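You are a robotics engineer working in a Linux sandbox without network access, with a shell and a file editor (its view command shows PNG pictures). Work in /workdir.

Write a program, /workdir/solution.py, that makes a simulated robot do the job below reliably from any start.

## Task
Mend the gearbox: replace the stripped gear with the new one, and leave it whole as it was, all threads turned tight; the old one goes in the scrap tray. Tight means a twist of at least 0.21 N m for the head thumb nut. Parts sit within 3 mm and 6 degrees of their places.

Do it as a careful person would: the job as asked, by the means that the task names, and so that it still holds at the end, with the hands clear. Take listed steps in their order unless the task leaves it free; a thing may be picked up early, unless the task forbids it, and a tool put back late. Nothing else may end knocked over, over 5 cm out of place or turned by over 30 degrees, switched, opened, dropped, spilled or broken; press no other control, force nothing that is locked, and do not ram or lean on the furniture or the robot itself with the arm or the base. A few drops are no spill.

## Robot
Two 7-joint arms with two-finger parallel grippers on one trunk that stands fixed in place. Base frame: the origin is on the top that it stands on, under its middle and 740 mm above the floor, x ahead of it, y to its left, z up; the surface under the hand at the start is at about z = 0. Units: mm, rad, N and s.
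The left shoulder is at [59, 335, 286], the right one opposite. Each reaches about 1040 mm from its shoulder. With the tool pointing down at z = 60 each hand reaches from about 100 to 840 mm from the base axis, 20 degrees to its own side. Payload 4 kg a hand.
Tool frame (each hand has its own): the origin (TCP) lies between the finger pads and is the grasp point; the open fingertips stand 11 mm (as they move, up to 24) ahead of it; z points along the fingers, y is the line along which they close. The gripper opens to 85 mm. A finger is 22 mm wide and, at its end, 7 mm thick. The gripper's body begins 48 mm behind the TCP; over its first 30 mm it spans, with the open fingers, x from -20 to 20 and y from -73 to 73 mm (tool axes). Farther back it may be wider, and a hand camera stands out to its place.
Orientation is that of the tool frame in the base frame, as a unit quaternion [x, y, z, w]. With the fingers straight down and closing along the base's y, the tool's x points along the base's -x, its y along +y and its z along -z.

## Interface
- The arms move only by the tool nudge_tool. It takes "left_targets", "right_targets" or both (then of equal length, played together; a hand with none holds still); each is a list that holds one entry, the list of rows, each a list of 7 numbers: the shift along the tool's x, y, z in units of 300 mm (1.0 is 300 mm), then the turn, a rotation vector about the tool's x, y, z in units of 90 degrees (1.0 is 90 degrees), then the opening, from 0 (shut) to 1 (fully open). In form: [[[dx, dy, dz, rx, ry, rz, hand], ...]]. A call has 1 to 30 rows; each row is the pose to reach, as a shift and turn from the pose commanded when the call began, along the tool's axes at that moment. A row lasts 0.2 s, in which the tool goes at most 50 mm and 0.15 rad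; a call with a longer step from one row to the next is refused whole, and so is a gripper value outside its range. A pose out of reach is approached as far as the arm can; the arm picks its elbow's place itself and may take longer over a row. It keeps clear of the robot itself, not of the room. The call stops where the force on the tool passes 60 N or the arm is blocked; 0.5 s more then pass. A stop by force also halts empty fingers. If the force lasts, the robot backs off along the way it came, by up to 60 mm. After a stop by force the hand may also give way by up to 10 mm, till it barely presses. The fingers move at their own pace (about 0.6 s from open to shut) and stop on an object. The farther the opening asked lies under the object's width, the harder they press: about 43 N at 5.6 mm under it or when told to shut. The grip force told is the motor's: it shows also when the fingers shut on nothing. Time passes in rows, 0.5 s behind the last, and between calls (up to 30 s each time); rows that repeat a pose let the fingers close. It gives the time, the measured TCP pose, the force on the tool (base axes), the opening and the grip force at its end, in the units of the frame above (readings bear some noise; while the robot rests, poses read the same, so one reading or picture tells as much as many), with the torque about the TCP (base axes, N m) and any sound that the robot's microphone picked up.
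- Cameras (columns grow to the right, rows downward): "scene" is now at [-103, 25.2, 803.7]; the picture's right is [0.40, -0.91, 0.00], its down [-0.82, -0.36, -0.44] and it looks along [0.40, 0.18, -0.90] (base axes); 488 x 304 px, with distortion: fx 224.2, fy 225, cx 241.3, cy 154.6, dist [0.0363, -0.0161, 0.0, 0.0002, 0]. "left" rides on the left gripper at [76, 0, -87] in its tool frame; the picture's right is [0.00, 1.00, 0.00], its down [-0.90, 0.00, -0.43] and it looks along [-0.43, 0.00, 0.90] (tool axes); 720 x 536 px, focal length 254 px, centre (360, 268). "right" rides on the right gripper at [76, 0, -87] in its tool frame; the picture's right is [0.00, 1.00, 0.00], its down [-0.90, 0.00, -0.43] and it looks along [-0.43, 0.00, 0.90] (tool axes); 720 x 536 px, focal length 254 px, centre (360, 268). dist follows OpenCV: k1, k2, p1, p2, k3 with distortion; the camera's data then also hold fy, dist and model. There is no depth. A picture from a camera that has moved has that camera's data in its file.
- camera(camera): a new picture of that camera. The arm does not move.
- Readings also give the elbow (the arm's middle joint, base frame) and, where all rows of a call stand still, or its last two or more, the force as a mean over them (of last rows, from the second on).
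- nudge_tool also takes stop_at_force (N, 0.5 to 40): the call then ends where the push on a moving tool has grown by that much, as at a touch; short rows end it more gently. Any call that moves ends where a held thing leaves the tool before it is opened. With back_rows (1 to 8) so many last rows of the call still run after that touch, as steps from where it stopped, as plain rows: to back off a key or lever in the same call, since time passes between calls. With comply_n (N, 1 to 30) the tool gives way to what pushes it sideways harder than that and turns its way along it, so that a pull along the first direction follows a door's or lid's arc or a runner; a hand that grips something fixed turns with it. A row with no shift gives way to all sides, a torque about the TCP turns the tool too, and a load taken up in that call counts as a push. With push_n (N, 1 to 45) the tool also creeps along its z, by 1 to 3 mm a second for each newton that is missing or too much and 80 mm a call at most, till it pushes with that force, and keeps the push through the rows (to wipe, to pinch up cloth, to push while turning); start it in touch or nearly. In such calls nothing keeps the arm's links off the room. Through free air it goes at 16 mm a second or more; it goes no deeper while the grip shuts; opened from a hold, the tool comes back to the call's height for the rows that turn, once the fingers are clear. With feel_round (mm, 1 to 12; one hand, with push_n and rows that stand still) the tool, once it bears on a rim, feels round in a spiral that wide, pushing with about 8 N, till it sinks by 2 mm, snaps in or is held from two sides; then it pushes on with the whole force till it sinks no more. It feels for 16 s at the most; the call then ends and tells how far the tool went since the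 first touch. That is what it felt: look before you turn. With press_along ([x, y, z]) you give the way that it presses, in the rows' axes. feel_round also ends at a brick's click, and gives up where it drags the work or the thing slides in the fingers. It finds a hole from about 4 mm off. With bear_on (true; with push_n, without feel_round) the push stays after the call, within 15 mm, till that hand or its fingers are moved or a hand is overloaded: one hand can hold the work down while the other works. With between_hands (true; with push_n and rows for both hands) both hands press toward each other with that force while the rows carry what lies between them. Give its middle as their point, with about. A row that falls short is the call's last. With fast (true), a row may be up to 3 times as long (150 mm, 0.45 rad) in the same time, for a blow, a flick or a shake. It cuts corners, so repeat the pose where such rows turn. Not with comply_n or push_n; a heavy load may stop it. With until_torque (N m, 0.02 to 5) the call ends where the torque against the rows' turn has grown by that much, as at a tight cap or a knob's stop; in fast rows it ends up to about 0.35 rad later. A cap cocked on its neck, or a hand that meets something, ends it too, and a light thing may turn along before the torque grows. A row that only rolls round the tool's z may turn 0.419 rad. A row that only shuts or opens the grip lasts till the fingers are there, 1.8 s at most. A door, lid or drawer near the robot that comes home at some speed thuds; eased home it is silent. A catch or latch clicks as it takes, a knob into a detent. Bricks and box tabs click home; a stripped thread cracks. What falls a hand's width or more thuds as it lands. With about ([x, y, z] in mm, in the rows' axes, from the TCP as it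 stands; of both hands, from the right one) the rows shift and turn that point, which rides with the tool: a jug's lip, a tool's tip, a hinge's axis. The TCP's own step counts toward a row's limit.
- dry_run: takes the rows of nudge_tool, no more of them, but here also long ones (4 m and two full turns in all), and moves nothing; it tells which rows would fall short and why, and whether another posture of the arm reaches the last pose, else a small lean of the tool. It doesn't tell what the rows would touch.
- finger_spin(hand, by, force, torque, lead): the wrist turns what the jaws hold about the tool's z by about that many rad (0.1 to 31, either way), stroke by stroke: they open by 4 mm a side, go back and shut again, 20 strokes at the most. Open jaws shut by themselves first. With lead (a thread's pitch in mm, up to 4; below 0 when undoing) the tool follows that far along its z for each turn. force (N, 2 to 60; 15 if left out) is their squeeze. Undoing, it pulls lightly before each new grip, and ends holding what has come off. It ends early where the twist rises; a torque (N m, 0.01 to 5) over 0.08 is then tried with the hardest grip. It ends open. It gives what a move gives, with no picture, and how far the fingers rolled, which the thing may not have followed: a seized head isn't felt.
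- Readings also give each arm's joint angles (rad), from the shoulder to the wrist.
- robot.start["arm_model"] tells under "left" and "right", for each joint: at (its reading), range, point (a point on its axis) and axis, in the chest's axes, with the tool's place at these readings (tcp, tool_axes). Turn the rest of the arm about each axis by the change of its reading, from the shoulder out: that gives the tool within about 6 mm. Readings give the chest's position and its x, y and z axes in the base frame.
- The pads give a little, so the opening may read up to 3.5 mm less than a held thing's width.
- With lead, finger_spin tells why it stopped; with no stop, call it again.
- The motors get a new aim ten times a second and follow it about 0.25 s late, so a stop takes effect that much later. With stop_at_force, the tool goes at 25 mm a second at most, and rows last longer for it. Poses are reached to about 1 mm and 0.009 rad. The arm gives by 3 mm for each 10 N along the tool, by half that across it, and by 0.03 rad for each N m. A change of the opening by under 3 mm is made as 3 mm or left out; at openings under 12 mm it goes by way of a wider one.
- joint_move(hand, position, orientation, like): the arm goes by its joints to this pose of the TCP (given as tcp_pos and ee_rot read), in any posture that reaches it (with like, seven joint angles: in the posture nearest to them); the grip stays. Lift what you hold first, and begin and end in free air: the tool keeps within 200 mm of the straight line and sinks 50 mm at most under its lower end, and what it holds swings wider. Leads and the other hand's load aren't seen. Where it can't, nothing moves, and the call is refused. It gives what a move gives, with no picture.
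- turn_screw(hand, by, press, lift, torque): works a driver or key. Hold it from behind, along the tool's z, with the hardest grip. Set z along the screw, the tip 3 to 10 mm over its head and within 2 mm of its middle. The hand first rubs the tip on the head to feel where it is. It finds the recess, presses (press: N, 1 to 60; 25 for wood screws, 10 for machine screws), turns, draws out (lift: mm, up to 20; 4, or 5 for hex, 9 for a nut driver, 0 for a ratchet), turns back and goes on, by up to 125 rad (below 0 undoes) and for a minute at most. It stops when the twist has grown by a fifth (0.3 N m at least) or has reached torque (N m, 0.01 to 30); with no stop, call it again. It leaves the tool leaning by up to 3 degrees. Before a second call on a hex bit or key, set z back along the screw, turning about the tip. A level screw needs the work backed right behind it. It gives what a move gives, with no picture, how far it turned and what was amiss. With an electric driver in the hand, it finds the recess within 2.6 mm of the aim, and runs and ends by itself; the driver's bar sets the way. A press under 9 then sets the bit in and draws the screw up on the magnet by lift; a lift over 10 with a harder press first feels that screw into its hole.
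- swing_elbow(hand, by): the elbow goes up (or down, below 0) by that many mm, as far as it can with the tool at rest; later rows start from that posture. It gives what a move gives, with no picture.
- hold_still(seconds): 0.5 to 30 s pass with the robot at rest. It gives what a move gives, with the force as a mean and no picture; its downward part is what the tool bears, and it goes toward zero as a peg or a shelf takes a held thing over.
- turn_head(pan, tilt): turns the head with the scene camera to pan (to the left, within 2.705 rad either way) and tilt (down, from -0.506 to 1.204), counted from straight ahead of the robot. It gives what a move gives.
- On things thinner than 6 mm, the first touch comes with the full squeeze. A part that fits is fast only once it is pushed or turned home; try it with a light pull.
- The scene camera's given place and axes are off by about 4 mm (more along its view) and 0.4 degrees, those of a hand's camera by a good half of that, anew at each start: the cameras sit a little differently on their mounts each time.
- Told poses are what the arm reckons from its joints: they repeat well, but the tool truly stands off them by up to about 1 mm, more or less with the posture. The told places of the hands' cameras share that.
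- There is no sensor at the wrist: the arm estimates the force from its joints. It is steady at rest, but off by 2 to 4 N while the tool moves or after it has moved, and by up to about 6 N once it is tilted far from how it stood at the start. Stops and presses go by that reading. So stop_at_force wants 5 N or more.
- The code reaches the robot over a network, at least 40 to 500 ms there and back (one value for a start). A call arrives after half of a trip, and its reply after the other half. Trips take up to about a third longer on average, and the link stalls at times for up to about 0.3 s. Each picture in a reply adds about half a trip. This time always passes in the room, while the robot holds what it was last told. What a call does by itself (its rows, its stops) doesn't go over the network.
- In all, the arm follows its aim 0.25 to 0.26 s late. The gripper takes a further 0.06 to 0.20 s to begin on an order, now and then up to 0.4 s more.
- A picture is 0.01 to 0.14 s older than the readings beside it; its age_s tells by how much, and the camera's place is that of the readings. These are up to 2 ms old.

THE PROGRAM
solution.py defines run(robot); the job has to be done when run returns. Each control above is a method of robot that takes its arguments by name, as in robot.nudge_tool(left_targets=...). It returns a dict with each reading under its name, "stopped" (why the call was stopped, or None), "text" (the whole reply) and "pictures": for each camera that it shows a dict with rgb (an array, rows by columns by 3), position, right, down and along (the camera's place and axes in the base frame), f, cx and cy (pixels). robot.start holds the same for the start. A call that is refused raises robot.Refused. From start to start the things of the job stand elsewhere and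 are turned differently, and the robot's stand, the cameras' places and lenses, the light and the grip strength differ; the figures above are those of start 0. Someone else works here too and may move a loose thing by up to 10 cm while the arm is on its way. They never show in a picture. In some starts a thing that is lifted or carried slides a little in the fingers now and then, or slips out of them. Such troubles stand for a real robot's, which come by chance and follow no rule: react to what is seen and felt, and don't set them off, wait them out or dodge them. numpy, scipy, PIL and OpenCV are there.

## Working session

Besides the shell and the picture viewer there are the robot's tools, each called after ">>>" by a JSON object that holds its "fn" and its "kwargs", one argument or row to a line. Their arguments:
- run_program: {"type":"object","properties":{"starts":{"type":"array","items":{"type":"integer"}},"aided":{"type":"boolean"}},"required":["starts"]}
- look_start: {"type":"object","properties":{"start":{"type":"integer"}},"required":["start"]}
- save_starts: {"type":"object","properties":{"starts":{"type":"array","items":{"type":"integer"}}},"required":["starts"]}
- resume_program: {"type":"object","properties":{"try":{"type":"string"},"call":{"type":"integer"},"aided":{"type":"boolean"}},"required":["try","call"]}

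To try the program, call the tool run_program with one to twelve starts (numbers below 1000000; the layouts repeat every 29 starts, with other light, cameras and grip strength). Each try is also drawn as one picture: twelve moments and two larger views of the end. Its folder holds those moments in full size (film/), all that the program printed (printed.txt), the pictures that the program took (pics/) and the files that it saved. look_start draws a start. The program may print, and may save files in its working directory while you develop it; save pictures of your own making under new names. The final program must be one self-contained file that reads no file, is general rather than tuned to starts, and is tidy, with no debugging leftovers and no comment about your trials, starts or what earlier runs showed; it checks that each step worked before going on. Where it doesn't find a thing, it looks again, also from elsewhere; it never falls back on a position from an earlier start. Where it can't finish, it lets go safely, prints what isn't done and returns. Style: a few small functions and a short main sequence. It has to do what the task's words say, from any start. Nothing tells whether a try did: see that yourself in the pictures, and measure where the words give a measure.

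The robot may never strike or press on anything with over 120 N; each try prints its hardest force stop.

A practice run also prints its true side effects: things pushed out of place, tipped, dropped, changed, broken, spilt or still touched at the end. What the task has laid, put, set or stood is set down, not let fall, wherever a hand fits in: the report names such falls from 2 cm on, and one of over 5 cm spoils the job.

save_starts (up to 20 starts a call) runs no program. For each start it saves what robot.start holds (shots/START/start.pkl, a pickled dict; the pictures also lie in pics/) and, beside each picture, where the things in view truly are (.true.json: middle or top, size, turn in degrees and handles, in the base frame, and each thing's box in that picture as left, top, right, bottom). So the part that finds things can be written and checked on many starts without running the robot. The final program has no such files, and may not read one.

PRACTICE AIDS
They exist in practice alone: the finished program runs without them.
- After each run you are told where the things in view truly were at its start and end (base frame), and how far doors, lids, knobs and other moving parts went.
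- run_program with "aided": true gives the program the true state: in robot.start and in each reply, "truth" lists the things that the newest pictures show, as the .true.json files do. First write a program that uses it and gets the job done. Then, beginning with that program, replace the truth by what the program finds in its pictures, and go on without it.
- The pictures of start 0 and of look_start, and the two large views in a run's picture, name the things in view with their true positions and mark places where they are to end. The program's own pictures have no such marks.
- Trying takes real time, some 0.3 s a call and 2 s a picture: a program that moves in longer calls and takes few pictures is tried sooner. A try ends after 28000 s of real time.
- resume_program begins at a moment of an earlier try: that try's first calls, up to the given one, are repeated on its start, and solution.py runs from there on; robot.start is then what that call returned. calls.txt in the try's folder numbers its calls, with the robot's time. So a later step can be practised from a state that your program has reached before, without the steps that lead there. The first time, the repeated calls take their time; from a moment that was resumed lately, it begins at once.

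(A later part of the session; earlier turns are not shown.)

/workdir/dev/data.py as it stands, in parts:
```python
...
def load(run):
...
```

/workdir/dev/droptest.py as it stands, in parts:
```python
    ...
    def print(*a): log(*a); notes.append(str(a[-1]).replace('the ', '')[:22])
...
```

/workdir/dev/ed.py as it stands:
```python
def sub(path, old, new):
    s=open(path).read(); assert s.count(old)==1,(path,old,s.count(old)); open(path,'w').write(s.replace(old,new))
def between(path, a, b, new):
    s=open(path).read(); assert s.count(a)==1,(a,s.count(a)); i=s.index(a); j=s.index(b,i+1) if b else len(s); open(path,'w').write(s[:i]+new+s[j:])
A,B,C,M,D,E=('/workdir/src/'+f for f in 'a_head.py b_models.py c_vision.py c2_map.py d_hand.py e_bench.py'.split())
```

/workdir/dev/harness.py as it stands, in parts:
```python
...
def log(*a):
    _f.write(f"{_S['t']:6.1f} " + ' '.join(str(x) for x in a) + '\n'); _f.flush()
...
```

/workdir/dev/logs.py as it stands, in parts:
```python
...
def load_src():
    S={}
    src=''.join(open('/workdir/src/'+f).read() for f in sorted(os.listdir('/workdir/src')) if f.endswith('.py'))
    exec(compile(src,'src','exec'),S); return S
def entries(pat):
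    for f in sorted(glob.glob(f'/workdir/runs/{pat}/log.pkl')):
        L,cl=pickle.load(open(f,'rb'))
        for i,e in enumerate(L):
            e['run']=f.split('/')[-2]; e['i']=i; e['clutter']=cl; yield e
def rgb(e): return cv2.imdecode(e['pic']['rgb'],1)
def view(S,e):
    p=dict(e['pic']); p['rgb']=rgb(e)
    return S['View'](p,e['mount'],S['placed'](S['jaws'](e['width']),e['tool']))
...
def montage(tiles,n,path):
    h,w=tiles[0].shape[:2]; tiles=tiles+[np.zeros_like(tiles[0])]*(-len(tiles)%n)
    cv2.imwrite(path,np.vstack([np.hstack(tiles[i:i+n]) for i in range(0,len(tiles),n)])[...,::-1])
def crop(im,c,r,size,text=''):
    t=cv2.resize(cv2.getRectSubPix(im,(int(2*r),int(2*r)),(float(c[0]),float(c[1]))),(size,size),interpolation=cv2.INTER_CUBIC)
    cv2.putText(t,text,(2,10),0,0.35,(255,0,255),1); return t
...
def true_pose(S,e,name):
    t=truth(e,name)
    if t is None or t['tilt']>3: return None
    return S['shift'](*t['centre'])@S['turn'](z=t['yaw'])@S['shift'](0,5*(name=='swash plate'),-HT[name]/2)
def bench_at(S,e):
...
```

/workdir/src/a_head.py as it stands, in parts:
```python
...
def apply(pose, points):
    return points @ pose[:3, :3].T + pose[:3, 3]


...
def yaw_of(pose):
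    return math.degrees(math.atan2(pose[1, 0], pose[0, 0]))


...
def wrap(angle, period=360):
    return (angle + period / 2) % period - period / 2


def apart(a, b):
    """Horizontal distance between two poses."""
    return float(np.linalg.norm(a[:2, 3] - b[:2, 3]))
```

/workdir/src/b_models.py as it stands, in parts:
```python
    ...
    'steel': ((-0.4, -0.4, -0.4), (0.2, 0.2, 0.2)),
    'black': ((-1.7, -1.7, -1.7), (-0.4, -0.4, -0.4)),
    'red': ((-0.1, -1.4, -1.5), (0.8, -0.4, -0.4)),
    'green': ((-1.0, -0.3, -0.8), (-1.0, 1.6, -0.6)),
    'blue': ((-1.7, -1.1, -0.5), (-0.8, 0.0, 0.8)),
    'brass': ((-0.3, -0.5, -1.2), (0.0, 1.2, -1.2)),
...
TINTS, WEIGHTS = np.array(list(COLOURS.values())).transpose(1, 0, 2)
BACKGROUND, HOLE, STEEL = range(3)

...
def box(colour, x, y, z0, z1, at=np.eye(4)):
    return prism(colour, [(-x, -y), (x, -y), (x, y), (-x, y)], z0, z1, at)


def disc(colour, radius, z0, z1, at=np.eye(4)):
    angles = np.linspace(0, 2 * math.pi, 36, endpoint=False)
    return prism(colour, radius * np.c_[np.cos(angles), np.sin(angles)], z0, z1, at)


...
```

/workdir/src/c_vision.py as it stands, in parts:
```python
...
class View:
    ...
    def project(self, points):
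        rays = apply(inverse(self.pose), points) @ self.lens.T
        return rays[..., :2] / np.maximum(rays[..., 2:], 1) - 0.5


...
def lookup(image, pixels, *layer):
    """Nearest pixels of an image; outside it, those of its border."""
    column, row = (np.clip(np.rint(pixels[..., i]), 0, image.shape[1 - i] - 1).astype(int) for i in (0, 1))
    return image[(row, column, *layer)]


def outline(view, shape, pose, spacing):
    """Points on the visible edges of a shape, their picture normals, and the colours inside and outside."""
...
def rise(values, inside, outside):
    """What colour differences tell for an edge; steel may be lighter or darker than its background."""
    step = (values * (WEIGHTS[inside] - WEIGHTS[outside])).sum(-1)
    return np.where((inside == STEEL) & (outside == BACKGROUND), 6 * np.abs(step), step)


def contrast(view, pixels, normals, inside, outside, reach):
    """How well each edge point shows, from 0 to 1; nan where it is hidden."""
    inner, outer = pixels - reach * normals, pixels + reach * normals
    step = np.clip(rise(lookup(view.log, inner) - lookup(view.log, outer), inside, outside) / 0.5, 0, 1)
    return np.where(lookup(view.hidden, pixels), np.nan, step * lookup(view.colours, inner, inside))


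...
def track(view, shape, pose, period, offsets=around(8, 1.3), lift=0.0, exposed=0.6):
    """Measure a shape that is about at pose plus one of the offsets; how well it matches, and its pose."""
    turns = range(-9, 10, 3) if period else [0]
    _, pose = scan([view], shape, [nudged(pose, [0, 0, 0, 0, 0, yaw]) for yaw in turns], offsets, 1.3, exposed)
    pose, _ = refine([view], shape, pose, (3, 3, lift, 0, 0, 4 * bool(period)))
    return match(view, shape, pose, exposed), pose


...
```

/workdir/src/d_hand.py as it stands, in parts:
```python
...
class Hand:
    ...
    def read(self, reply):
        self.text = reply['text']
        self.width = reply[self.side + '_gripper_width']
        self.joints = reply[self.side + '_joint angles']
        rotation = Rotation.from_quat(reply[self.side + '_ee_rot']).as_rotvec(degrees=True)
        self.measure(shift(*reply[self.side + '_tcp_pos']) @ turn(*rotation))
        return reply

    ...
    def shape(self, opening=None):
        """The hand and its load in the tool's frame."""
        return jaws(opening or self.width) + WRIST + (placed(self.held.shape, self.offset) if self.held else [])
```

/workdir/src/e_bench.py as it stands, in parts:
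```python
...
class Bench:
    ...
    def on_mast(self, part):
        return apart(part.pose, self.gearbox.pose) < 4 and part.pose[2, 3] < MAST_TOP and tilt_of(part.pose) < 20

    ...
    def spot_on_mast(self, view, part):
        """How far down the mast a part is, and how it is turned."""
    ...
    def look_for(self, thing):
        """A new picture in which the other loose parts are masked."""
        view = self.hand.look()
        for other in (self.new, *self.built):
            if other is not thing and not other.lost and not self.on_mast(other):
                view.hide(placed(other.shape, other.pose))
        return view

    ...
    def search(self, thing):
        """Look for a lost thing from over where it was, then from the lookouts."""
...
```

>>> {"fn": "run_program", "kwargs": {
  "starts": [90,91,92,93,94,95,96,97],
  "aided": true
}}

```text
start 90: the program ran to its end; ended at 821 s after 220 calls; force stops 0; side effects: none; picture: runs/028_start90/film.png
truly, at the start (base frame, mm): new gear middle [166.0, -13.0, 12.0], turned 51.0 degrees; bearing block middle [315.0, -90.0, 62.0], turned -90.0 degrees; swash plate middle [310.0, -90.0, 91.0], turned -90.0 degrees; rotor head middle [315.0, -90.0, 115.0], turned -90.0 degrees; head thumb nut middle [315.0, -90.0, 136.0], turned -90.0 degrees; stripped gear middle [315.0, -90.0, 44.0], turned -90.0 degrees; scrap tray top [219.0, 324.0, 4.0], turned -64.0 degrees; leaflet middle [512.0, -36.0, 133.0], turned -84.0 degrees; scrap tray middle [219.0, 324.0, 13.0], turned -64.0 degrees; blue tool box lid middle [623.0, -445.0, 270.0], turned to -0.0 degrees (shut 0.0, open 100.0)
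truly, at the end (base frame, mm): new gear middle [315.0, -90.0, 44.0], turned 156.0 degrees; bearing block middle [315.0, -91.0, 62.0], turned -90.0 degrees; swash plate middle [310.0, -90.0, 91.0], turned -89.0 degrees; rotor head middle [315.0, -90.0, 115.0], turned -90.0 degrees; head thumb nut middle [315.0, -90.0, 136.0], turned 65.0 degrees; stripped gear middle [216.0, 324.0, 16.0], turned -123.0 degrees; scrap tray top [219.0, 324.0, 4.0], turned -64.0 degrees; blue tool box lid middle [623.0, -445.0, 270.0], turned to -0.0 degrees (shut 0.0, open 100.0); scrap tray middle [219.0, 324.0, 13.0], turned -64.0 degrees; folded orange t-shirt middle [320.0, -473.0, 31.0], turned -89.0 degrees; leaflet middle [512.0, -36.0, 133.0], turned -84.0 degrees; folded orange t-shirt middle [328.0, -468.0, 10.0], turned -91.0 degrees; blue tool box middle [631.0, -448.0, 115.0], turned 65.0 degrees
truly, parts that move: blue tool box lid turns from 0 (shut) to 100 (open) degrees: -0 at the start, -0 to -0 on the way, -0 at the end
821 The gearbox is mended.

start 91: the program ran to its end; ended at 878 s after 301 calls; force stops 0; side effects: none; picture: runs/028_start91/film.png
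truly, at the start (base frame, mm): new gear middle [167.0, 193.0, 12.0], turned 156.0 degrees; bearing block middle [315.0, -90.0, 62.0], turned -90.0 degrees; swash plate middle [310.0, -90.0, 91.0], turned -90.0 degrees; rotor head middle [315.0, -90.0, 115.0], turned -90.0 degrees; head thumb nut middle [315.0, -90.0, 136.0], turned -90.0 degrees; stripped gear middle [315.0, -90.0, 44.0], turned -90.0 degrees; scrap tray top [315.0, 352.0, 4.0], turned -87.0 degrees; leaflet middle [527.0, 138.0, 133.0], turned -86.0 degrees; scrap tray middle [315.0, 352.0, 13.0], turned -87.0 degrees
truly, at the end (base frame, mm): new gear middle [315.0, -89.0, 44.0], turned -146.0 degrees; bearing block middle [315.0, -90.0, 62.0], turned -90.0 degrees; swash plate middle [310.0, -90.0, 91.0], turned -89.0 degrees; rotor head middle [315.0, -90.0, 115.0], turned -90.0 degrees; head thumb nut middle [315.0, -90.0, 136.0], turned 73.0 degrees; stripped gear middle [315.0, 356.0, 16.0], turned -121.0 degrees; scrap tray top [315.0, 352.0, 4.0], turned -87.0 degrees; blue tool box lid middle [623.0, -445.0, 270.0], turned to -0.0 degrees (shut 0.0, open 100.0); leaflet middle [527.0, 138.0, 133.0], turned -86.0 degrees; scrap tray middle [315.0, 352.0, 13.0], turned -87.0 degrees; folded orange t-shirt middle [320.0, -473.0, 31.0], turned -89.0 degrees; folded orange t-shirt middle [328.0, -468.0, 10.0], turned -91.0 degrees; blue tool box middle [631.0, -448.0, 115.0], turned 65.0 degrees
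truly, parts that move: blue tool box lid turns from 0 (shut) to 100 (open) degrees: -0 at the start, -0 to -0 on the way, -0 at the end
878 The gearbox is mended.

start 92: the program ran to its end; ended at 827 s after 237 calls; force stops 0; side effects: none; picture: runs/028_start92/film.png
truly, at the start (base frame, mm): new gear middle [158.0, 120.0, 12.0], turned -50.0 degrees; bearing block middle [265.0, -90.0, 62.0], turned -90.0 degrees; swash plate middle [260.0, -90.0, 91.0], turned -90.0 degrees; rotor head middle [265.0, -90.0, 115.0], turned -90.0 degrees; head thumb nut middle [265.0, -90.0, 136.0], turned -90.0 degrees; stripped gear middle [265.0, -90.0, 44.0], turned -90.0 degrees; scrap tray top [241.0, 279.0, 4.0], turned -95.0 degrees; leaflet middle [492.0, -8.0, 133.0], turned -91.0 degrees; scrap tray middle [241.0, 279.0, 13.0], turned -95.0 degrees; blue tool box lid middle [573.0, -445.0, 270.0], turned to -0.0 degrees (shut 0.0, open 100.0)
truly, at the end (base frame, mm): new gear middle [265.0, -91.0, 44.0], turned 58.0 degrees; bearing block middle [265.0, -90.0, 62.0], turned -90.0 degrees; swash plate middle [260.0, -90.0, 91.0], turned -90.0 degrees; rotor head middle [266.0, -90.0, 115.0], turned -90.0 degrees; head thumb nut middle [265.0, -90.0, 136.0], turned -52.0 degrees; stripped gear middle [242.0, 277.0, 16.0], turned -150.0 degrees; scrap tray top [241.0, 279.0, 4.0], turned -95.0 degrees; blue tool box lid middle [573.0, -445.0, 270.0], turned to -0.0 degrees (shut 0.0, open 100.0); scrap tray middle [241.0, 279.0, 13.0], turned -95.0 degrees; leaflet middle [492.0, -8.0, 133.0], turned -91.0 degrees; folded orange t-shirt middle [270.0, -473.0, 31.0], turned -89.0 degrees; blue tool box middle [581.0, -448.0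, 115.0], turned 65.0 degrees; folded orange t-shirt middle [278.0, -468.0, 10.0], turned -91.0 degrees
truly, parts that move: blue tool box lid turns from 0 (shut) to 100 (open) degrees: -0 at the start, -0 to -0 on the way, -0 at the end
827 The gearbox is mended.

start 93: the program ran to its end; ended at 1647 s after 898 calls; force stops 0; side effects: none; picture: runs/028_start93/film.png
truly, at the start (base frame, mm): new gear middle [172.0, 34.0, 12.0], turned -131.0 degrees; bearing block middle [315.0, -140.0, 62.0], turned -90.0 degrees; swash plate middle [310.0, -140.0, 91.0], turned -90.0 degrees; rotor head middle [315.0, -140.0, 115.0], turned -90.0 degrees; head thumb nut middle [315.0, -140.0, 136.0], turned -90.0 degrees; stripped gear middle [315.0, -140.0, 44.0], turned -90.0 degrees; scrap tray top [288.0, 285.0, 4.0], turned -73.0 degrees; tail rotor middle [620.0, 75.0, 541.0], turned to -0.0 degrees (shut 0.0, open 360.0); leaflet middle [556.0, -64.0, 133.0], turned -81.0 degrees; scrap tray middle [288.0, 285.0, 13.0], turned -73.0 degrees
truly, at the end (base frame, mm): new gear middle [315.0, -140.0, 44.0], turned -41.0 degrees; bearing block middle [315.0, -140.0, 62.0], turned -90.0 degrees; shaft collar middle [315.0, -140.0, 75.0], turned -92.0 degrees; swash plate middle [92.0, -140.0, 9.0], turned -113.0 degrees; rotor head middle [364.0, -300.0, 15.0], turned -90.0 degrees; head thumb nut middle [187.0, -77.0, 7.0], turned 84.0 degrees; stripped gear middle [287.0, 286.0, 16.0], turned -135.0 degrees; scrap tray top [288.0, 285.0, 4.0], turned -73.0 degrees; blue tool box lid middle [623.0, -495.0, 270.0], turned to -0.0 degrees (shut 0.0, open 100.0); scrap tray middle [288.0, 285.0, 13.0], turned -73.0 degrees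; folded orange t-shirt middle [320.0, -523.0, 31.0], turned -89.0 degrees; tail rotor middle [620.0, 75.0, 541.0], turned to -0.0 degrees (shut 0.0, open 360.0); folded orange t-shirt middle [329.0, -518.0, 10.0], turned -91.0 degrees; blue tool box middle [631.0, -498.0, 115.0], turned 65.0 degrees; leaflet middle [556.0, -64.0, 133.0], turned -81.0 degrees
truly, parts that move: tail rotor turns from 0 (shut) to 360 (open) degrees: -0 at the start, -0 to -0 on the way, -0 at the end; blue tool box lid turns from 0 (shut) to 100 (open) degrees: -0 at the start, -0 to -0 on the way, -0 at the end
694 Setback: the shaft collar does not stay in view
866 Setback: the shaft collar does not stay in view
1074 Setback: the shaft collar does not stay in view
1218 Setback: the shaft collar does not stay in view
1396 Setback: the shaft collar does not stay in view
1639 Setback: the shaft collar does not stay in view
1647 Not done: fit shaft collar

start 94: the program ran to its end; ended at 826 s after 235 calls; force stops 0; side effects: none; picture: runs/028_start94/film.png
truly, at the start (base frame, mm): new gear middle [195.0, 69.0, 12.0], turned -61.0 degrees; bearing block middle [265.0, -140.0, 62.0], turned -90.0 degrees; swash plate middle [260.0, -140.0, 91.0], turned -90.0 degrees; rotor head middle [265.0, -140.0, 115.0], turned -90.0 degrees; head thumb nut middle [265.0, -140.0, 136.0], turned -90.0 degrees; stripped gear middle [265.0, -140.0, 44.0], turned -90.0 degrees; scrap tray top [248.0, 261.0, 4.0], turned -95.0 degrees; blue tool box lid middle [573.0, -495.0, 270.0], turned to -0.0 degrees (shut 0.0, open 100.0); tail rotor middle [570.0, 75.0, 541.0], turned to -0.0 degrees (shut 0.0, open 360.0); leaflet middle [535.0, -75.0, 133.0], turned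 -86.0 degrees; blue tool box middle [581.0, -498.0, 115.0], turned 65.0 degrees; scrap tray middle [248.0, 261.0, 13.0], turned -95.0 degrees; folded orange t-shirt middle [270.0, -523.0, 31.0], turned -89.0 degrees; folded orange t-shirt middle [279.0, -518.0, 10.0], turned -91.0 degrees
truly, at the end (base frame, mm): new gear middle [264.0, -140.0, 44.0], turned 11.0 degrees; bearing block middle [265.0, -140.0, 62.0], turned -90.0 degrees; swash plate middle [260.0, -140.0, 91.0], turned -90.0 degrees; rotor head middle [265.0, -140.0, 115.0], turned -90.0 degrees; head thumb nut middle [265.0, -140.0, 136.0], turned -33.0 degrees; stripped gear middle [249.0, 259.0, 16.0], turned -150.0 degrees; scrap tray top [248.0, 261.0, 4.0], turned -95.0 degrees; blue tool box lid middle [573.0, -495.0, 270.0], turned to -0.0 degrees (shut 0.0, open 100.0); scrap tray middle [248.0, 261.0, 13.0], turned -95.0 degrees; tail rotor middle [570.0, 75.0, 541.0], turned to -0.0 degrees (shut 0.0, open 360.0); folded orange t-shirt middle [270.0, -523.0, 31.0], turned -89.0 degrees; blue tool box middle [581.0, -498.0, 115.0], turned 65.0 degrees; folded orange t-shirt middle [279.0, -518.0, 10.0], turned -91.0 degrees; leaflet middle [535.0, -75.0, 133.0], turned -86.0 degrees
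truly, parts that move: blue tool box lid turns from 0 (shut) to 100 (open) degrees: -0 at the start, -0 to -0 on the way, -0 at the end; tail rotor turns from 0 (shut) to 360 (open) degrees: -0 at the start, -0 to -0 on the way, -0 at the end
826 The gearbox is mended.

start 95: the program ran to its end; ended at 816 s after 220 calls; force stops 0; side effects: none; picture: runs/028_start95/film.png
truly, at the start (base frame, mm): new gear middle [234.0, 67.0, 12.0], turned 27.0 degrees; bearing block middle [265.0, -140.0, 62.0], turned -90.0 degrees; swash plate middle [260.0, -140.0, 91.0], turned -90.0 degrees; rotor head middle [265.0, -140.0, 115.0], turned -90.0 degrees; head thumb nut middle [265.0, -140.0, 136.0], turned -90.0 degrees; stripped gear middle [265.0, -140.0, 44.0], turned -90.0 degrees; scrap tray top [257.0, 293.0, 4.0], turned -110.0 degrees; blue tool box lid middle [573.0, -495.0, 270.0], turned to -0.0 degrees (shut 0.0, open 100.0); tail rotor middle [570.0, 75.0, 541.0], turned to -0.0 degrees (shut 0.0, open 360.0); leaflet middle [544.0, -91.0, 133.0], turned -96.0 degrees; blue tool box middle [581.0, -498.0, 115.0], turned 65.0 degrees; scrap tray middle [257.0, 293.0, 13.0], turned -110.0 degrees; folded orange t-shirt middle [270.0, -523.0, 31.0], turned -89.0 degrees; folded orange t-shirt middle [279.0, -518.0, 10.0], turned -91.0 degrees
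truly, at the end (base frame, mm): new gear middle [265.0, -140.0, 44.0], turned 103.0 degrees; bearing block middle [265.0, -140.0, 62.0], turned -90.0 degrees; swash plate middle [260.0, -140.0, 91.0], turned -90.0 degrees; rotor head middle [265.0, -140.0, 115.0], turned -90.0 degrees; head thumb nut middle [265.0, -140.0, 136.0], turned -38.0 degrees; stripped gear middle [257.0, 294.0, 16.0], turned -130.0 degrees; scrap tray top [257.0, 293.0, 4.0], turned -110.0 degrees; blue tool box lid middle [573.0, -495.0, 270.0], turned to -0.0 degrees (shut 0.0, open 100.0); scrap tray middle [257.0, 293.0, 13.0], turned -110.0 degrees; tail rotor middle [570.0, 75.0, 541.0], turned to -0.0 degrees (shut 0.0, open 360.0); folded orange t-shirt middle [270.0, -523.0, 31.0], turned -89.0 degrees; blue tool box middle [581.0, -498.0, 115.0], turned 65.0 degrees; folded orange t-shirt middle [279.0, -518.0, 10.0], turned -91.0 degrees
truly, parts that move: blue tool box lid turns from 0 (shut) to 100 (open) degrees: -0 at the start, -0 to -0 on the way, -0 at the end; tail rotor turns from 0 (shut) to 360 (open) degrees: -0 at the start, -0 to -0 on the way, -0 at the end
816 The gearbox is mended.

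start 96: the program ran to its end; ended at 783 s after 220 calls; force stops 0; side effects: none; picture: runs/028_start96/film.png
truly, at the start (base frame, mm): new gear middle [237.0, 63.0, 12.0], turned 94.0 degrees; bearing block middle [265.0, -140.0, 62.0], turned -90.0 degrees; swash plate middle [260.0, -140.0, 91.0], turned -90.0 degrees; rotor head middle [265.0, -140.0, 115.0], turned -90.0 degrees; head thumb nut middle [265.0, -140.0, 136.0], turned -90.0 degrees; stripped gear middle [265.0, -140.0, 44.0], turned -90.0 degrees; scrap tray top [288.0, 229.0, 4.0], turned 29.0 degrees; blue tool box lid middle [573.0, -495.0, 270.0], turned to -0.0 degrees (shut 0.0, open 100.0); leaflet middle [517.0, 24.0, 133.0], turned -87.0 degrees; scrap tray middle [288.0, 229.0, 13.0], turned 29.0 degrees; blue tool box middle [581.0, -498.0, 115.0], turned 65.0 degrees
truly, at the end (base frame, mm): new gear middle [266.0, -140.0, 44.0], turned 159.0 degrees; bearing block middle [265.0, -140.0, 62.0], turned -90.0 degrees; swash plate middle [260.0, -140.0, 91.0], turned -90.0 degrees; rotor head middle [265.0, -140.0, 115.0], turned -90.0 degrees; head thumb nut middle [265.0, -140.0, 136.0], turned -37.0 degrees; stripped gear middle [289.0, 228.0, 16.0], turned -150.0 degrees; scrap tray top [288.0, 229.0, 4.0], turned 29.0 degrees; blue tool box lid middle [573.0, -495.0, 270.0], turned to -0.0 degrees (shut 0.0, open 100.0); scrap tray middle [288.0, 229.0, 13.0], turned 29.0 degrees; tail rotor middle [570.0, 75.0, 541.0], turned to -0.0 degrees (shut 0.0, open 360.0); leaflet middle [517.0, 24.0, 133.0], turned -87.0 degrees; folded orange t-shirt middle [270.0, -523.0, 31.0], turned -89.0 degrees; blue tool box middle [581.0, -498.0, 115.0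], turned 65.0 degrees; folded orange t-shirt middle [279.0, -518.0, 10.0], turned -91.0 degrees
truly, parts that move: blue tool box lid turns from 0 (shut) to 100 (open) degrees: -0 at the start, -0 to -0 on the way, -0 at the end; tail rotor turns from 0 (shut) to 360 (open) degrees: -0 at the start, -0 to -0 on the way, -0 at the end
783 The gearbox is mended.

start 97: the program ran to its end; ended at 908 s after 244 calls; force stops 0; side effects: none; picture: runs/028_start97/film.png
truly, at the start (base frame, mm): new gear middle [245.0, 86.0, 12.0], turned 96.0 degrees; bearing block middle [315.0, -90.0, 62.0], turned -90.0 degrees; swash plate middle [310.0, -90.0, 91.0], turned -90.0 degrees; rotor head middle [315.0, -90.0, 115.0], turned -90.0 degrees; head thumb nut middle [315.0, -90.0, 136.0], turned -90.0 degrees; stripped gear middle [315.0, -90.0, 44.0], turned -90.0 degrees; scrap tray top [299.0, 307.0, 4.0], turned 41.0 degrees; leaflet middle [530.0, -12.0, 133.0], turned -84.0 degrees; blue tool box lid middle [623.0, -445.0, 270.0], turned to -0.0 degrees (shut 0.0, open 100.0); tail rotor middle [620.0, 125.0, 541.0], turned to -0.0 degrees (shut 0.0, open 360.0); blue tool box middle [631.0, -448.0, 115.0], turned 65.0 degrees; scrap tray middle [299.0, 307.0, 13.0], turned 41.0 degrees; folded orange t-shirt middle [320.0, -473.0, 31.0], turned -89.0 degrees; folded orange t-shirt middle [328.0, -468.0, 10.0], turned -91.0 degrees
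truly, at the end (base frame, mm): new gear middle [315.0, -90.0, 44.0], turned -174.0 degrees; bearing block middle [315.0, -90.0, 62.0], turned -90.0 degrees; swash plate middle [310.0, -90.0, 91.0], turned -90.0 degrees; rotor head middle [315.0, -90.0, 115.0], turned -90.0 degrees; head thumb nut middle [315.0, -90.0, 136.0], turned 62.0 degrees; stripped gear middle [296.0, 310.0, 16.0], turned -135.0 degrees; scrap tray top [299.0, 307.0, 4.0], turned 41.0 degrees; blue tool box lid middle [623.0, -445.0, 270.0], turned to -0.0 degrees (shut 0.0, open 100.0); scrap tray middle [299.0, 307.0, 13.0], turned 41.0 degrees; folded orange t-shirt middle [320.0, -473.0, 31.0], turned -89.0 degrees; tail rotor middle [620.0, 125.0, 541.0], turned to -0.0 degrees (shut 0.0, open 360.0); leaflet middle [530.0, -12.0, 133.0], turned -84.0 degrees; folded orange t-shirt middle [328.0, -468.0, 10.0], turned -91.0 degrees; blue tool box middle [631.0, -448.0, 115.0], turned 65.0 degrees
truly, parts that move: blue tool box lid turns from 0 (shut) to 100 (open) degrees: -0 at the start, -0 to -0 on the way, -0 at the end; tail rotor turns from 0 (shut) to 360 (open) degrees: -0 at the start, -0 to -0 on the way, -0 at the end
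584 Setback: the swash plate slipped out of the fingers
908 The gearbox is mended.
```

```bash
cd /workdir; cat > dev/show.sh <<'EOF'
#!/bin/sh
awk -v a=$2 -v b=$3 '$1>=a && $1<=b' /workdir/runs/$1/verbose.txt | grep -v "settle\|TAKE" | sed 's/ F \[.*\] q \[[^]]*\]//; s/  */ /g' | cut -c1-${4:-140}
EOF
chmod +x dev/show.sh; grep -n "FIT" runs/028_start93/verbose.txt | head -4; dev/show.sh 028_start93 545 640 | head -70
```

```text
184: 419.8 FIT new gear
211: 447.6 FIT bearing block
238: 474.6 FIT shaft collar
445: 701.6 FIT shaft collar
 546.9 . l [290.4 199.9 330.3] h70 p28 w33.7 
 552.7 . l [ 320.5 -114.4 174.5] h89 p30 w33.7 
 553.9 . l [ 315.3 -132.6 174.9] h90 p30 w33.7 
 553.9 track #39 0.41 [ 315. -140.6 68.6] y-90.1 t0
 553.9 see shaft collar False [ 315.1 -139.7 68. ] y-90.1 t0 true [315.0, -140.0, 75.0] -92.0 tilt 0 ERR [0.1 0.3 0. ] -0.0
 553.9 SEARCH shaft collar
 556.4 . l [ 314.8 -139. 219.3] h90 p30 w33.7 
 556.4 track #40 0.25 [ 332. -133.2 41. ] y-90.1 t0
 556.4 track #40 0.19 [ 332.5 -133.8 51.9] y172.5 t90
 556.4 track #40 0.24 [ 332.1 -133.4 55. ] y-90.1 t180
 556.4 track #40 0.46 [ 315. -140.2 70. ] y-90.1 t0
 561.8 . l [ 315.2 -138.9 219.3] h0 p30 w33.7 
 561.8 track #41 0.26 [ 360.3 -132.7 30. ] y-90.1 t0
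 561.8 track #41 0.51 [ 360.5 -131.8 40.9] y174.5 t90
 561.8 track #41 0.27 [ 360.3 -132.6 44. ] y-90.1 t180
 561.8 track #41 0.80 [ 316. -141.1 68. ] y-90.1 t0
 561.8 grip 0 lean 30
 564.3 . l [ 315.2 -139. 219.4] h0 p30 w33.7 
 568.1 . l [ 314.8 -132.6 175.5] h90 p30 w33.7 
 568.1 track #42 0.47 [ 315.1 -140.4 68.6] y-90.1 t0
 568.1 see shaft collar False [ 315.1 -139.7 68. ] y-90.1 t0 true [315.0, -140.0, 75.0] -92.0 tilt 0 ERR [0.1 0.3 0. ] -0.0
 568.1 SEARCH shaft collar
 570.7 . l [ 315.2 -139.3 219.7] h90 p30 w34.0 
 570.7 track #43 0.23 [ 331.8 -132.5 41. ] y-90.1 t0
 570.7 track #43 0.11 [ 341.8 -121.4 51.9] y3.7 t90
 570.7 track #43 0.25 [ 298.3 -138.5 55. ] y-90.1 t180
 570.7 track #43 0.57 [ 314.8 -140.1 70.1] y-90.1 t0
 570.7 grip 0 lean 30
 573.1 . l [ 315.1 -139.4 219.6] h90 p30 w34.0 
 576.0 . l [ 315.7 -133. 175.1] h90 p30 w33.7 
 576.0 track #44 0.49 [ 314.8 -140.6 68.7] y-90.1 t0
 576.0 see shaft collar False [ 315.1 -139.7 68. ] y-90.1 t0 true [315.0, -140.0, 75.0] -92.0 tilt 0 ERR [0.1 0.3 0. ] -0.0
 576.0 SEARCH shaft collar
 578.5 . l [ 314.9 -140. 220.1] h90 p30 w33.7 
 578.5 track #45 0.25 [ 297.7 -135.2 41. ] y-90.1 t0
 578.5 track #45 0.34 [ 297.7 -145.6 51.9] y-63.4 t90
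 578.5 track #45 0.26 [ 297.7 -134.7 55. ] y-90.1 t180
 578.5 track #45 0.52 [ 314.5 -140.1 67.8] y-90.1 t0
 583.5 . l [244.6 -85.3 89.5] h60 p30 w33.7 
 587.0 . l [354.6 -56. 89.8] h60 p30 w33.7 
 590.1 . l [ 383.2 -165.8 90.3] h60 p30 w33.7 
 590.1 study #46 0.24 shaft collar [ 304. -142.5] [ 311.8 -149. 50.7] y-0.3 t4 true [315.0, -140.0, 75.0] -92.0 tilt 0 ERR [ -3.5 -9.3 -17.4
 595.6 . l [ 314.5 -139.7 220.1] h0 p30 w33.7 
 595.6 track #49 0.19 [ 357.5 -147.6 41. ] y-90.1 t0
 595.6 track #49 0.46 [ 359.4 -132.9 40.9] y-178.1 t90
 595.6 track #49 0.26 [ 357.6 -147.3 55. ] y-90.1 t180
 595.6 track #49 0.35 [ 316.5 -140.2 68. ] y-90.1 t0
 601.5 . l [ 287.5 -100.7 164.8] h75 p30 w33.7 
 605.0 . l [385.5 -43.6 89.7] h75 p30 w34.0 
 608.2 . l [ 442.1 -141.8 90. ] h75 p30 w33.7 
 608.2 study #50 0.38 shaft collar [ 359.6 -139.9] [ 362.7 -146. 30.6] y-1.8 t85 true [315.0, -140.0, 75.0] -92.0 tilt 0 ERR [ 47.9 0.9 -43.
 614.8 . l [327.4 141.6 267.4] h72 p28 w33.7 
 617.0 . l [289.7 199.9 329.7] h70 p28 w33.7 
 617.0 track #53 0.28 [ 316.8 -126.1 68. ] y-90.1 t0
 617.0 track #53 0.50 [ 306. -126.4 78.9] y-85.6 t90
 617.0 track #53 0.28 [ 317. -126.1 82. ] y-90.1 t180
 617.0 track #53 0.93 [ 313.7 -142.7 71.6] y-90.1 t0
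 617.0 grip 0 lean 30
 621.6 . l [289.6 199.9 329.7] h70 p28 w33.7 
 626.7 . l [ 320.8 -115.7 175.5] h89 p30 w34.0 
 627.9 . l [ 315.1 -132.5 175.5] h90 p30 w34.0 
 627.9 track #54 0.39 [ 314.9 -140.6 68.4] y-90.1 t0
 627.9 see shaft collar False [ 315.1 -139.7 68. ] y-90.1 t0 true [315.0, -140.0, 75.0] -92.0 tilt 0 ERR [0.1 0.3 0. ] -0.0
 627.9 SEARCH shaft collar
 630.5 . l [ 315.2 -139.9 220.4] h90 p30 w34.0 
 630.5 track #55 0.22 [ 297.5 -133.6 41. ] y-90.1 t0
 630.5 track #55 0.28 [ 331.6 -145.6 51.9] y64.0 t90
 630.5 track #55 0.24 [ 297.5 -133.5 55. ] y-90.1 t180
 630.5 track #55 0.53 [ 314.9 -140.4 70. ] y-90.1 t0
 635.7 . l [ 314.8 -139.6 220.3] h-0 p30 w34.0 
```

```bash
cd /workdir; cat > /tmp/c1.py <<'EOF'
import sys; sys.path.insert(0,'/workdir/dev')
from logs import *
S=load_src(); globals().update({k:v for k,v in S.items() if k not in globals()})
tiles=[]
for e in entries('028_*'):
    b,T=bench_at(S,e); c=T['shaft collar']
    if c.pose is None or 'see' not in e['by'] or e['held'] or not b.on_mast(c) or b.on_mast(T['swash plate']) or np.linalg.norm(e['tool'][:2,3]-c.pose[:2,3])>15: continue
    if e['run'][-2:]=='93' and e['i']>42: continue
    v=b.look_for(c); s,p=b.spot_on_mast(v,c); sh=[x for x in c.shape if x[0]!='hole']
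    pts,n,i,o=outline(v,sh,p,2.0); px=v.project(apply(p,pts)); k=contrast(v,px,n,i,o,2)
    ce=v.project(p[:3,3]+[0,0,10]); t=crop(rgb(e),ce,32,256,f"{e['run'][-2:]} {e['i']} {s:.2f}")
    for q,kk in zip(px,k):
        if np.isfinite(kk): cv2.circle(t,tuple(((q-ce+32)*4).astype(int)),1,(255,int(255*kk),0) if kk>0 else (0,0,255),-1)
    tiles.append(t)
    if e['run'][-2:] in('93','92'):
        j=np.isfinite(k); print(e['run'],e['i'],np.exp(np.median(lookup(v.log,px-2*n)[j],0)).round()-15,np.exp(np.median(lookup(v.log,px+2*n)[j],0)).round()-15, np.mean(lookup(v.colours,px-2*n,i)[j]), np.median(rise(lookup(v.log,px-2*n)-lookup(v.log,px+2*n),i,o)[j]))
montage(tiles[:15],5,'/workdir/m.png')
EOF
python3 /tmp/c1.py
```

```text
028_start92 13 [229. 179.  69.] [161.  18.  12.] 1.0 0.7576995849609374
028_start92 29 [228. 187.  67.] [157.  29.  25.] 1.0 0.8360979080200196
028_start93 13 [218. 172.  69.] [181.  60.  47.] 1.0 0.6377964019775391
028_start93 29 [228. 179.  61.] [182.  53.  12.] 1.0 0.04407777786254874
028_start93 39 [247. 195.  67.] [196.  53.  15.] 1.0 0.027496719360351474
028_start93 42 [237. 183.  64.] [189.  56.  13.] 1.0 0.10531167984008771
```

View /workdir/m.png

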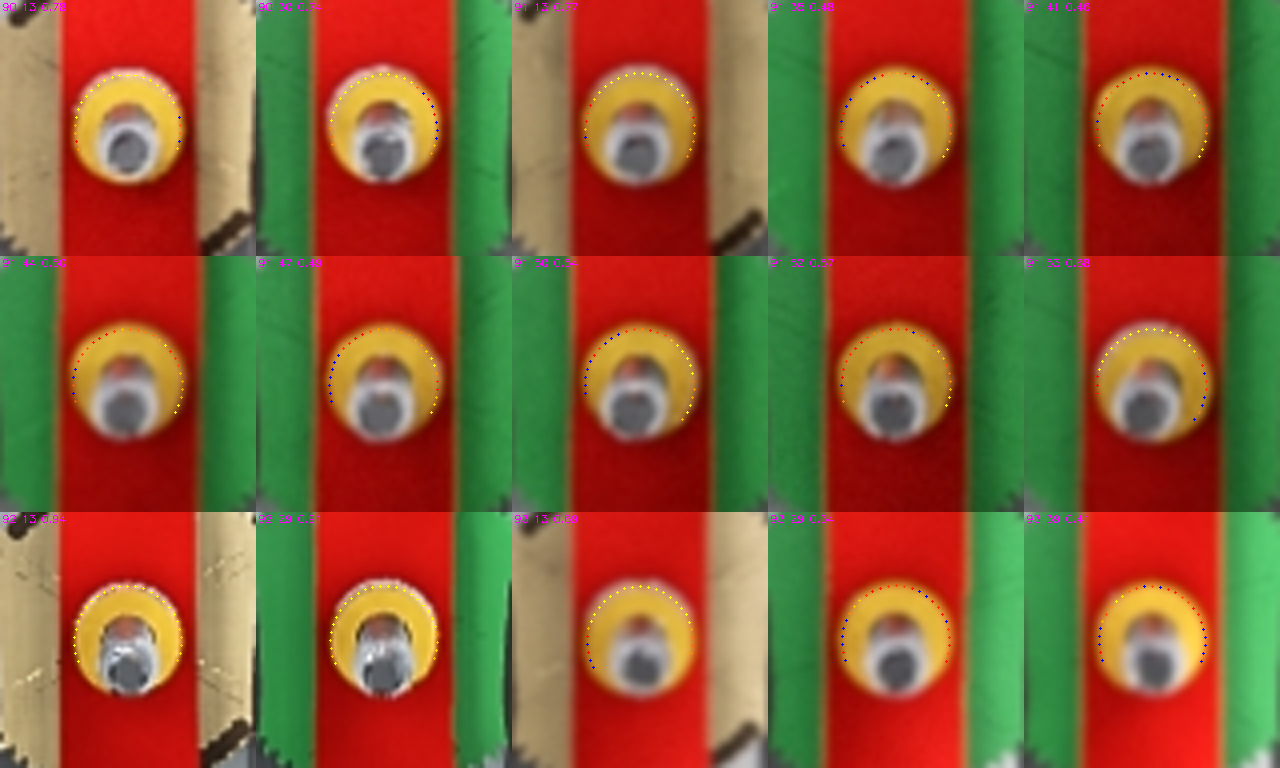

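```bash
cd /workdir; cat > dev/rescore.py <<'EOF'
import sys,re,time; sys.path.insert(0,'/workdir/dev')
from logs import *
from multiprocessing import Pool
S=load_src(); globals().update({k:v for k,v in S.items() if k not in globals()})
def job(f):
    L,cl=pickle.load(open(f,'rb')); run=f.split('/')[-2]; out=[]; idx=None
    for l in open(f.replace('log.pkl','verbose.txt')):
        m=re.search(r'track #(\d+)',l)
        if m: idx=int(m[1])
        m=re.search(r'   see (.*?) (True|False)',l)
        if not m or idx is None: continue
        e=L[idx]; e['clutter']=cl; name=m[1]; tp=true_pose(S,e,name); b,T=bench_at(S,e); th=T[name]
        if tp is None or apart(tp,th.pose)>9 or abs(tp[2,3]-th.pose[2,3])>8: continue
        v=b.look_for(th); on=b.on_mast(th)
        s,p=b.spot_on_mast(v,th) if on else track(v,th.shape,th.pose,th.period)
        out.append((name,'mast' if on else 'held' if e['held'] else 'table',s,apart(p,tp),abs(wrap(yaw_of(p)-yaw_of(tp),th.period or 1e-9)),f'{run}#{idx}'))
    return out
fs=[f for p in sys.argv[1:] for f in sorted(glob.glob(f'/workdir/runs/{p}/log.pkl'))]
with Pool(2) as P: R=sum(P.map(job,fs,1),[])
for k in sorted({r[:2] for r in R}):
    g=sorted((r for r in R if r[:2]==k),key=lambda r:r[2])
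    print(f'{k[0][:9]:9s} {k[1]:5s} n{len(g):3d} med {g[len(g)//2][2]:.2f} low',' '.join(f'{r[2]:.2f}' for r in g[:4]),g[0][5],f'maxerr {max(r[3] for r in g):.1f} {max(r[4] for r in g):.1f}')
EOF
export OMP_NUM_THREADS=1; time python3 dev/rescore.py '022_*' '025_*' '028_*'
python3 - <<'EOF'
exec(open('/workdir/dev/ed.py').read())
sub(B,"BACKGROUND, HOLE, STEEL = range(3)","BACKGROUND, HOLE, STEEL, RED = range(4)")
sub(B,"""    'black': ((-1.7, -1.7, -1.7), (-0.4, -0.4, -0.4)),
    'red': ((-0.1, -1.4, -1.5), (0.8, -0.4, -0.4)),
""","""    'red': ((-0.1, -1.4, -1.5), (0.8, -0.4, -0.4)),
    'black': ((-1.7, -1.7, -1.7), (-0.4, -0.4, -0.4)),
""")
sub(C,"""    inner, outer = pixels - reach * normals, pixels + reach * normals
    step =""","""    inner, outer = pixels - reach * normals, pixels + reach * normals
    outside = np.where((outside == BACKGROUND) & (inside != RED) & lookup(view.colours, outer, RED), RED, outside)
    step =""")
EOF
time python3 dev/rescore.py '022_*' '025_*' '028_*'
```

```text
bearing b mast  n 50 med 1.00 low 0.99 1.00 1.00 1.00 028_start93#26 maxerr 1.7 0.6
bearing b table n 53 med 1.00 low 0.95 0.99 1.00 1.00 028_start96#25 maxerr 1.7 0.8
new gear  mast  n 24 med 0.98 low 0.95 0.95 0.96 0.96 022_start30#24 maxerr 1.8 0.0
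new gear  table n 26 med 1.00 low 0.97 0.97 0.98 0.98 028_start97#21 maxerr 2.2 0.0
rotor hea mast  n 51 med 0.95 low 0.86 0.90 0.90 0.92 028_start93#9 maxerr 1.5 0.6
rotor hea table n 51 med 0.93 low 0.51 0.82 0.83 0.86 025_start58#44 maxerr 1.4 10.5
scrap tra held  n 25 med 0.95 low 0.78 0.81 0.83 0.85 025_start60#18 maxerr 2.2 0.6
scrap tra table n 25 med 0.90 low 0.65 0.73 0.83 0.84 028_start96#20 maxerr 2.3 0.6
shaft col mast  n 90 med 0.74 low 0.20 0.26 0.27 0.28 028_start93#135 maxerr 1.5 0.0
shaft col table n 49 med 0.99 low 0.99 0.99 0.99 0.99 028_start94#14 maxerr 2.9 0.0
stripped  mast  n 28 med 0.76 low 0.67 0.68 0.69 0.70 028_start91#17 maxerr 1.2 0.0
stripped  table n 26 med 0.78 low 0.64 0.65 0.66 0.70 025_start67#25 maxerr 2.1 0.0
swash pla mast  n 50 med 1.00 low 0.98 0.98 0.99 0.99 028_start96#11 maxerr 1.4 0.6
swash pla table n 51 med 0.97 low 0.91 0.93 0.93 0.93 025_start68#13 maxerr 1.7 6.4
thumb nut mast  n 82 med 0.96 low 0.72 0.74 0.76 0.76 028_start90#39 maxerr 1.1 0.0
thumb nut table n 52 med 0.94 low 0.71 0.72 0.72 0.74 025_start67#8 maxerr 2.4 0.0
bearing b mast  n 50 med 1.00 low 0.99 1.00 1.00 1.00 028_start93#26 maxerr 1.7 0.6
bearing b table n 53 med 1.00 low 0.95 0.99 1.00 1.00 028_start96#25 maxerr 1.7 0.8
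new gear  mast  n 24 med 0.98 low 0.95 0.95 0.96 0.96 022_start30#24 maxerr 1.8 0.0
new gear  table n 26 med 1.00 low 0.97 0.97 0.98 0.98 028_start97#21 maxerr 2.2 0.0
rotor hea mast  n 51 med 0.96 low 0.87 0.91 0.91 0.92 028_start93#9 maxerr 1.5 0.6
rotor hea table n 51 med 0.93 low 0.51 0.82 0.83 0.86 025_start58#44 maxerr 1.4 10.5
scrap tra held  n 25 med 0.95 low 0.78 0.81 0.83 0.85 025_start60#18 maxerr 2.2 0.6
scrap tra table n 25 med 0.90 low 0.65 0.73 0.83 0.84 028_start96#20 maxerr 2.3 0.6
shaft col mast  n 90 med 0.98 low 0.88 0.88 0.89 0.89 028_start93#247 maxerr 1.5 0.0
shaft col table n 49 med 0.99 low 0.99 0.99 0.99 0.99 028_start94#14 maxerr 2.9 0.0
stripped  mast  n 28 med 0.76 low 0.67 0.68 0.69 0.70 028_start91#17 maxerr 1.2 0.0
stripped  table n 26 med 0.91 low 0.72 0.81 0.81 0.83 028_start93#19 maxerr 2.1 0.0
swash pla mast  n 50 med 1.00 low 0.98 0.98 0.99 0.99 028_start96#11 maxerr 1.4 0.6
swash pla table n 51 med 0.97 low 0.91 0.93 0.93 0.93 025_start68#13 maxerr 1.7 6.4
thumb nut mast  n 82 med 0.96 low 0.72 0.74 0.76 0.76 028_start90#39 maxerr 1.1 0.0
thumb nut table n 52 med 0.94 low 0.71 0.72 0.72 0.74 025_start67#8 maxerr 2.4 0.0
real	1m18.824s
user	2m23.255s
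sys	0m5.752s

real	1m18.989s
user	2m23.864s
sys	0m5.114s
```

```bash
cd /workdir; cat >> dev/rescore.py <<'EOF'
pickle.dump(R,open('/tmp/rescore.pkl','wb'))
EOF
export OMP_NUM_THREADS=1; python3 dev/rescore.py '022_*' '025_*' '028_*' '027_*' >/dev/null; cat > dev/lows.py <<'EOF'
import sys; sys.path.insert(0,'/workdir/dev')
from logs import *
S=load_src(); globals().update({k:v for k,v in S.items() if k not in globals()})
R=pickle.load(open('/tmp/rescore.pkl','rb')); tiles=[]
for key in eval(sys.argv[1]):
    for r in sorted((r for r in R if r[0].startswith(key[0]) and r[1]==key[1]),key=lambda r:r[2])[:key[2]]:
        run,i=r[5].split('#'); L,cl=pickle.load(open(f'/workdir/runs/{run}/log.pkl','rb')); e=L[int(i)]; e['clutter']=cl
        b,T=bench_at(S,e); c=T[r[0]]; v=b.look_for(c); on=b.on_mast(c)
        s,p=b.spot_on_mast(v,c) if on else track(v,c.shape,c.pose,c.period)
        sh=[x for x in c.shape if x[0]!='hole' or not on or 'nut' in c.name]
        pts,n,i_,o=outline(v,sh,p,2.0); px=v.project(apply(p,pts)); k=contrast(v,px,n,i_,o,2)
        ce=(px.max(0)+px.min(0))/2; rad=int(np.ptp(px,axis=0).max()*0.62); t=crop(rgb(e),ce,rad,300,f"{r[5]} {s:.2f}")
        for q,kk in zip(px,k):
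            if np.isfinite(kk): cv2.circle(t,tuple(((q-ce+rad)*150/rad).astype(int)),1,(0,255,0) if kk>0.7 else (255,0,255) if kk>0 else (0,0,255),-1)
        tiles.append(t)
montage(tiles,4,'/workdir/m.png')
EOF
python3 dev/lows.py "[('strip','mast',4),('scrap','table',2),('thumb','mast',3),('thumb','table',3)]"
```

```text
(no output)
```

View /workdir/m.png

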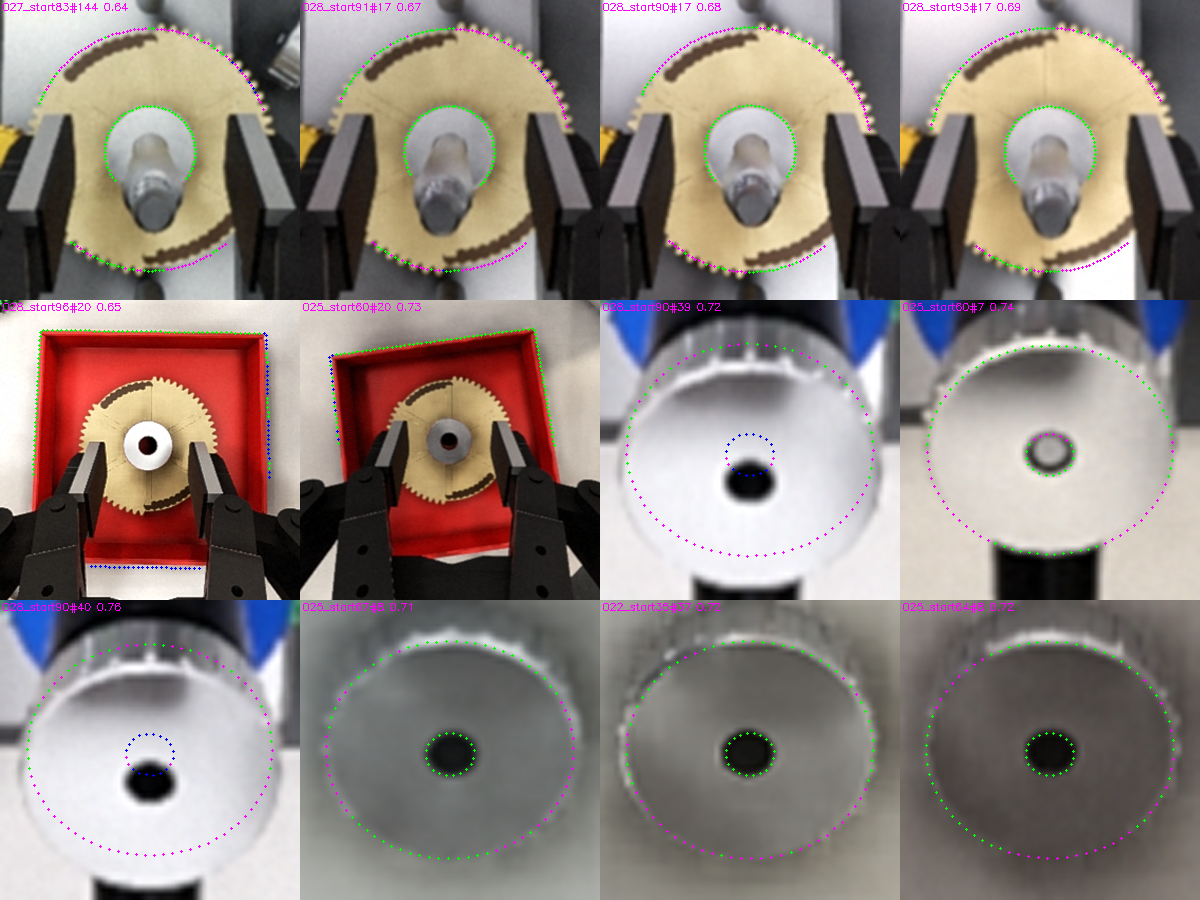

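```bash
cd /workdir; cat > /tmp/c2.py <<'EOF'
import sys; sys.path.insert(0,'/workdir/dev')
from logs import *
S=load_src(); globals().update({k:v for k,v in S.items() if k not in globals()})
R=pickle.load(open('/tmp/rescore.pkl','rb')); cache={}
def get(r):
    run,i=r[5].split('#')
    if run not in cache: cache.clear(); cache[run]=pickle.load(open(f'/workdir/runs/{run}/log.pkl','rb'))
    L,cl=cache[run]; e=L[int(i)]; e['clutter']=cl; b,T=bench_at(S,e); return b,T[r[0]],e
np.set_printoptions(precision=2,suppress=True,linewidth=200)
out={}
for r in R:
    if r[0]=='scrap tray':
        b,c,e=get(r); v=b.look_for(c); s,p=track(v,c.shape,c.pose,c.period,lift=4); out.setdefault('z '+r[1],[]).append(p[2,3])
        for h,w in((26,65),(25,65),(24,65),(26,64.3)): out.setdefault(f'tray {h} {w}',[]).append(track(v,[box('red',w,w,0,h)],c.pose,c.period)[0])
    if r[0]=='stripped gear' and r[1]=='mast':
        b,c,e=get(r); W=WEIGHTS[-1].copy()
        for rad in (40.7,39.7):
            for k in (1,1.4):
                WEIGHTS[-1]=W*k; c.shape[0]=disc('tan',rad,0,9); out.setdefault(f'gear {rad} {k}',[]).append(b.spot_on_mast(b.look_for(c),c)[0])
        WEIGHTS[-1]=W
for k,v in out.items(): print(k,np.percentile(v,[0,10,50,90,100]))
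EOF
OMP_NUM_THREADS=1 python3 /tmp/c2.py
```

```text
gear 40.7 1 [0.64 0.69 0.75 0.82 0.83]
gear 40.7 1.4 [0.77 0.83 0.87 0.91 0.92]
gear 39.7 1 [0.66 0.7  0.75 0.81 0.83]
gear 39.7 1.4 [0.78 0.82 0.85 0.89 0.9 ]
z held [-1.75 -1.13 -0.21  0.22  0.38]
tray 26 65 [0.65 0.83 0.94 0.99 1.  ]
tray 25 65 [0.83 0.85 0.95 1.   1.  ]
tray 24 65 [0.81 0.85 0.96 0.99 1.  ]
tray 26 64.3 [0.82 0.85 0.96 0.99 1.  ]
z table [-1.94 -1.15 -0.23  0.1   0.37]
```

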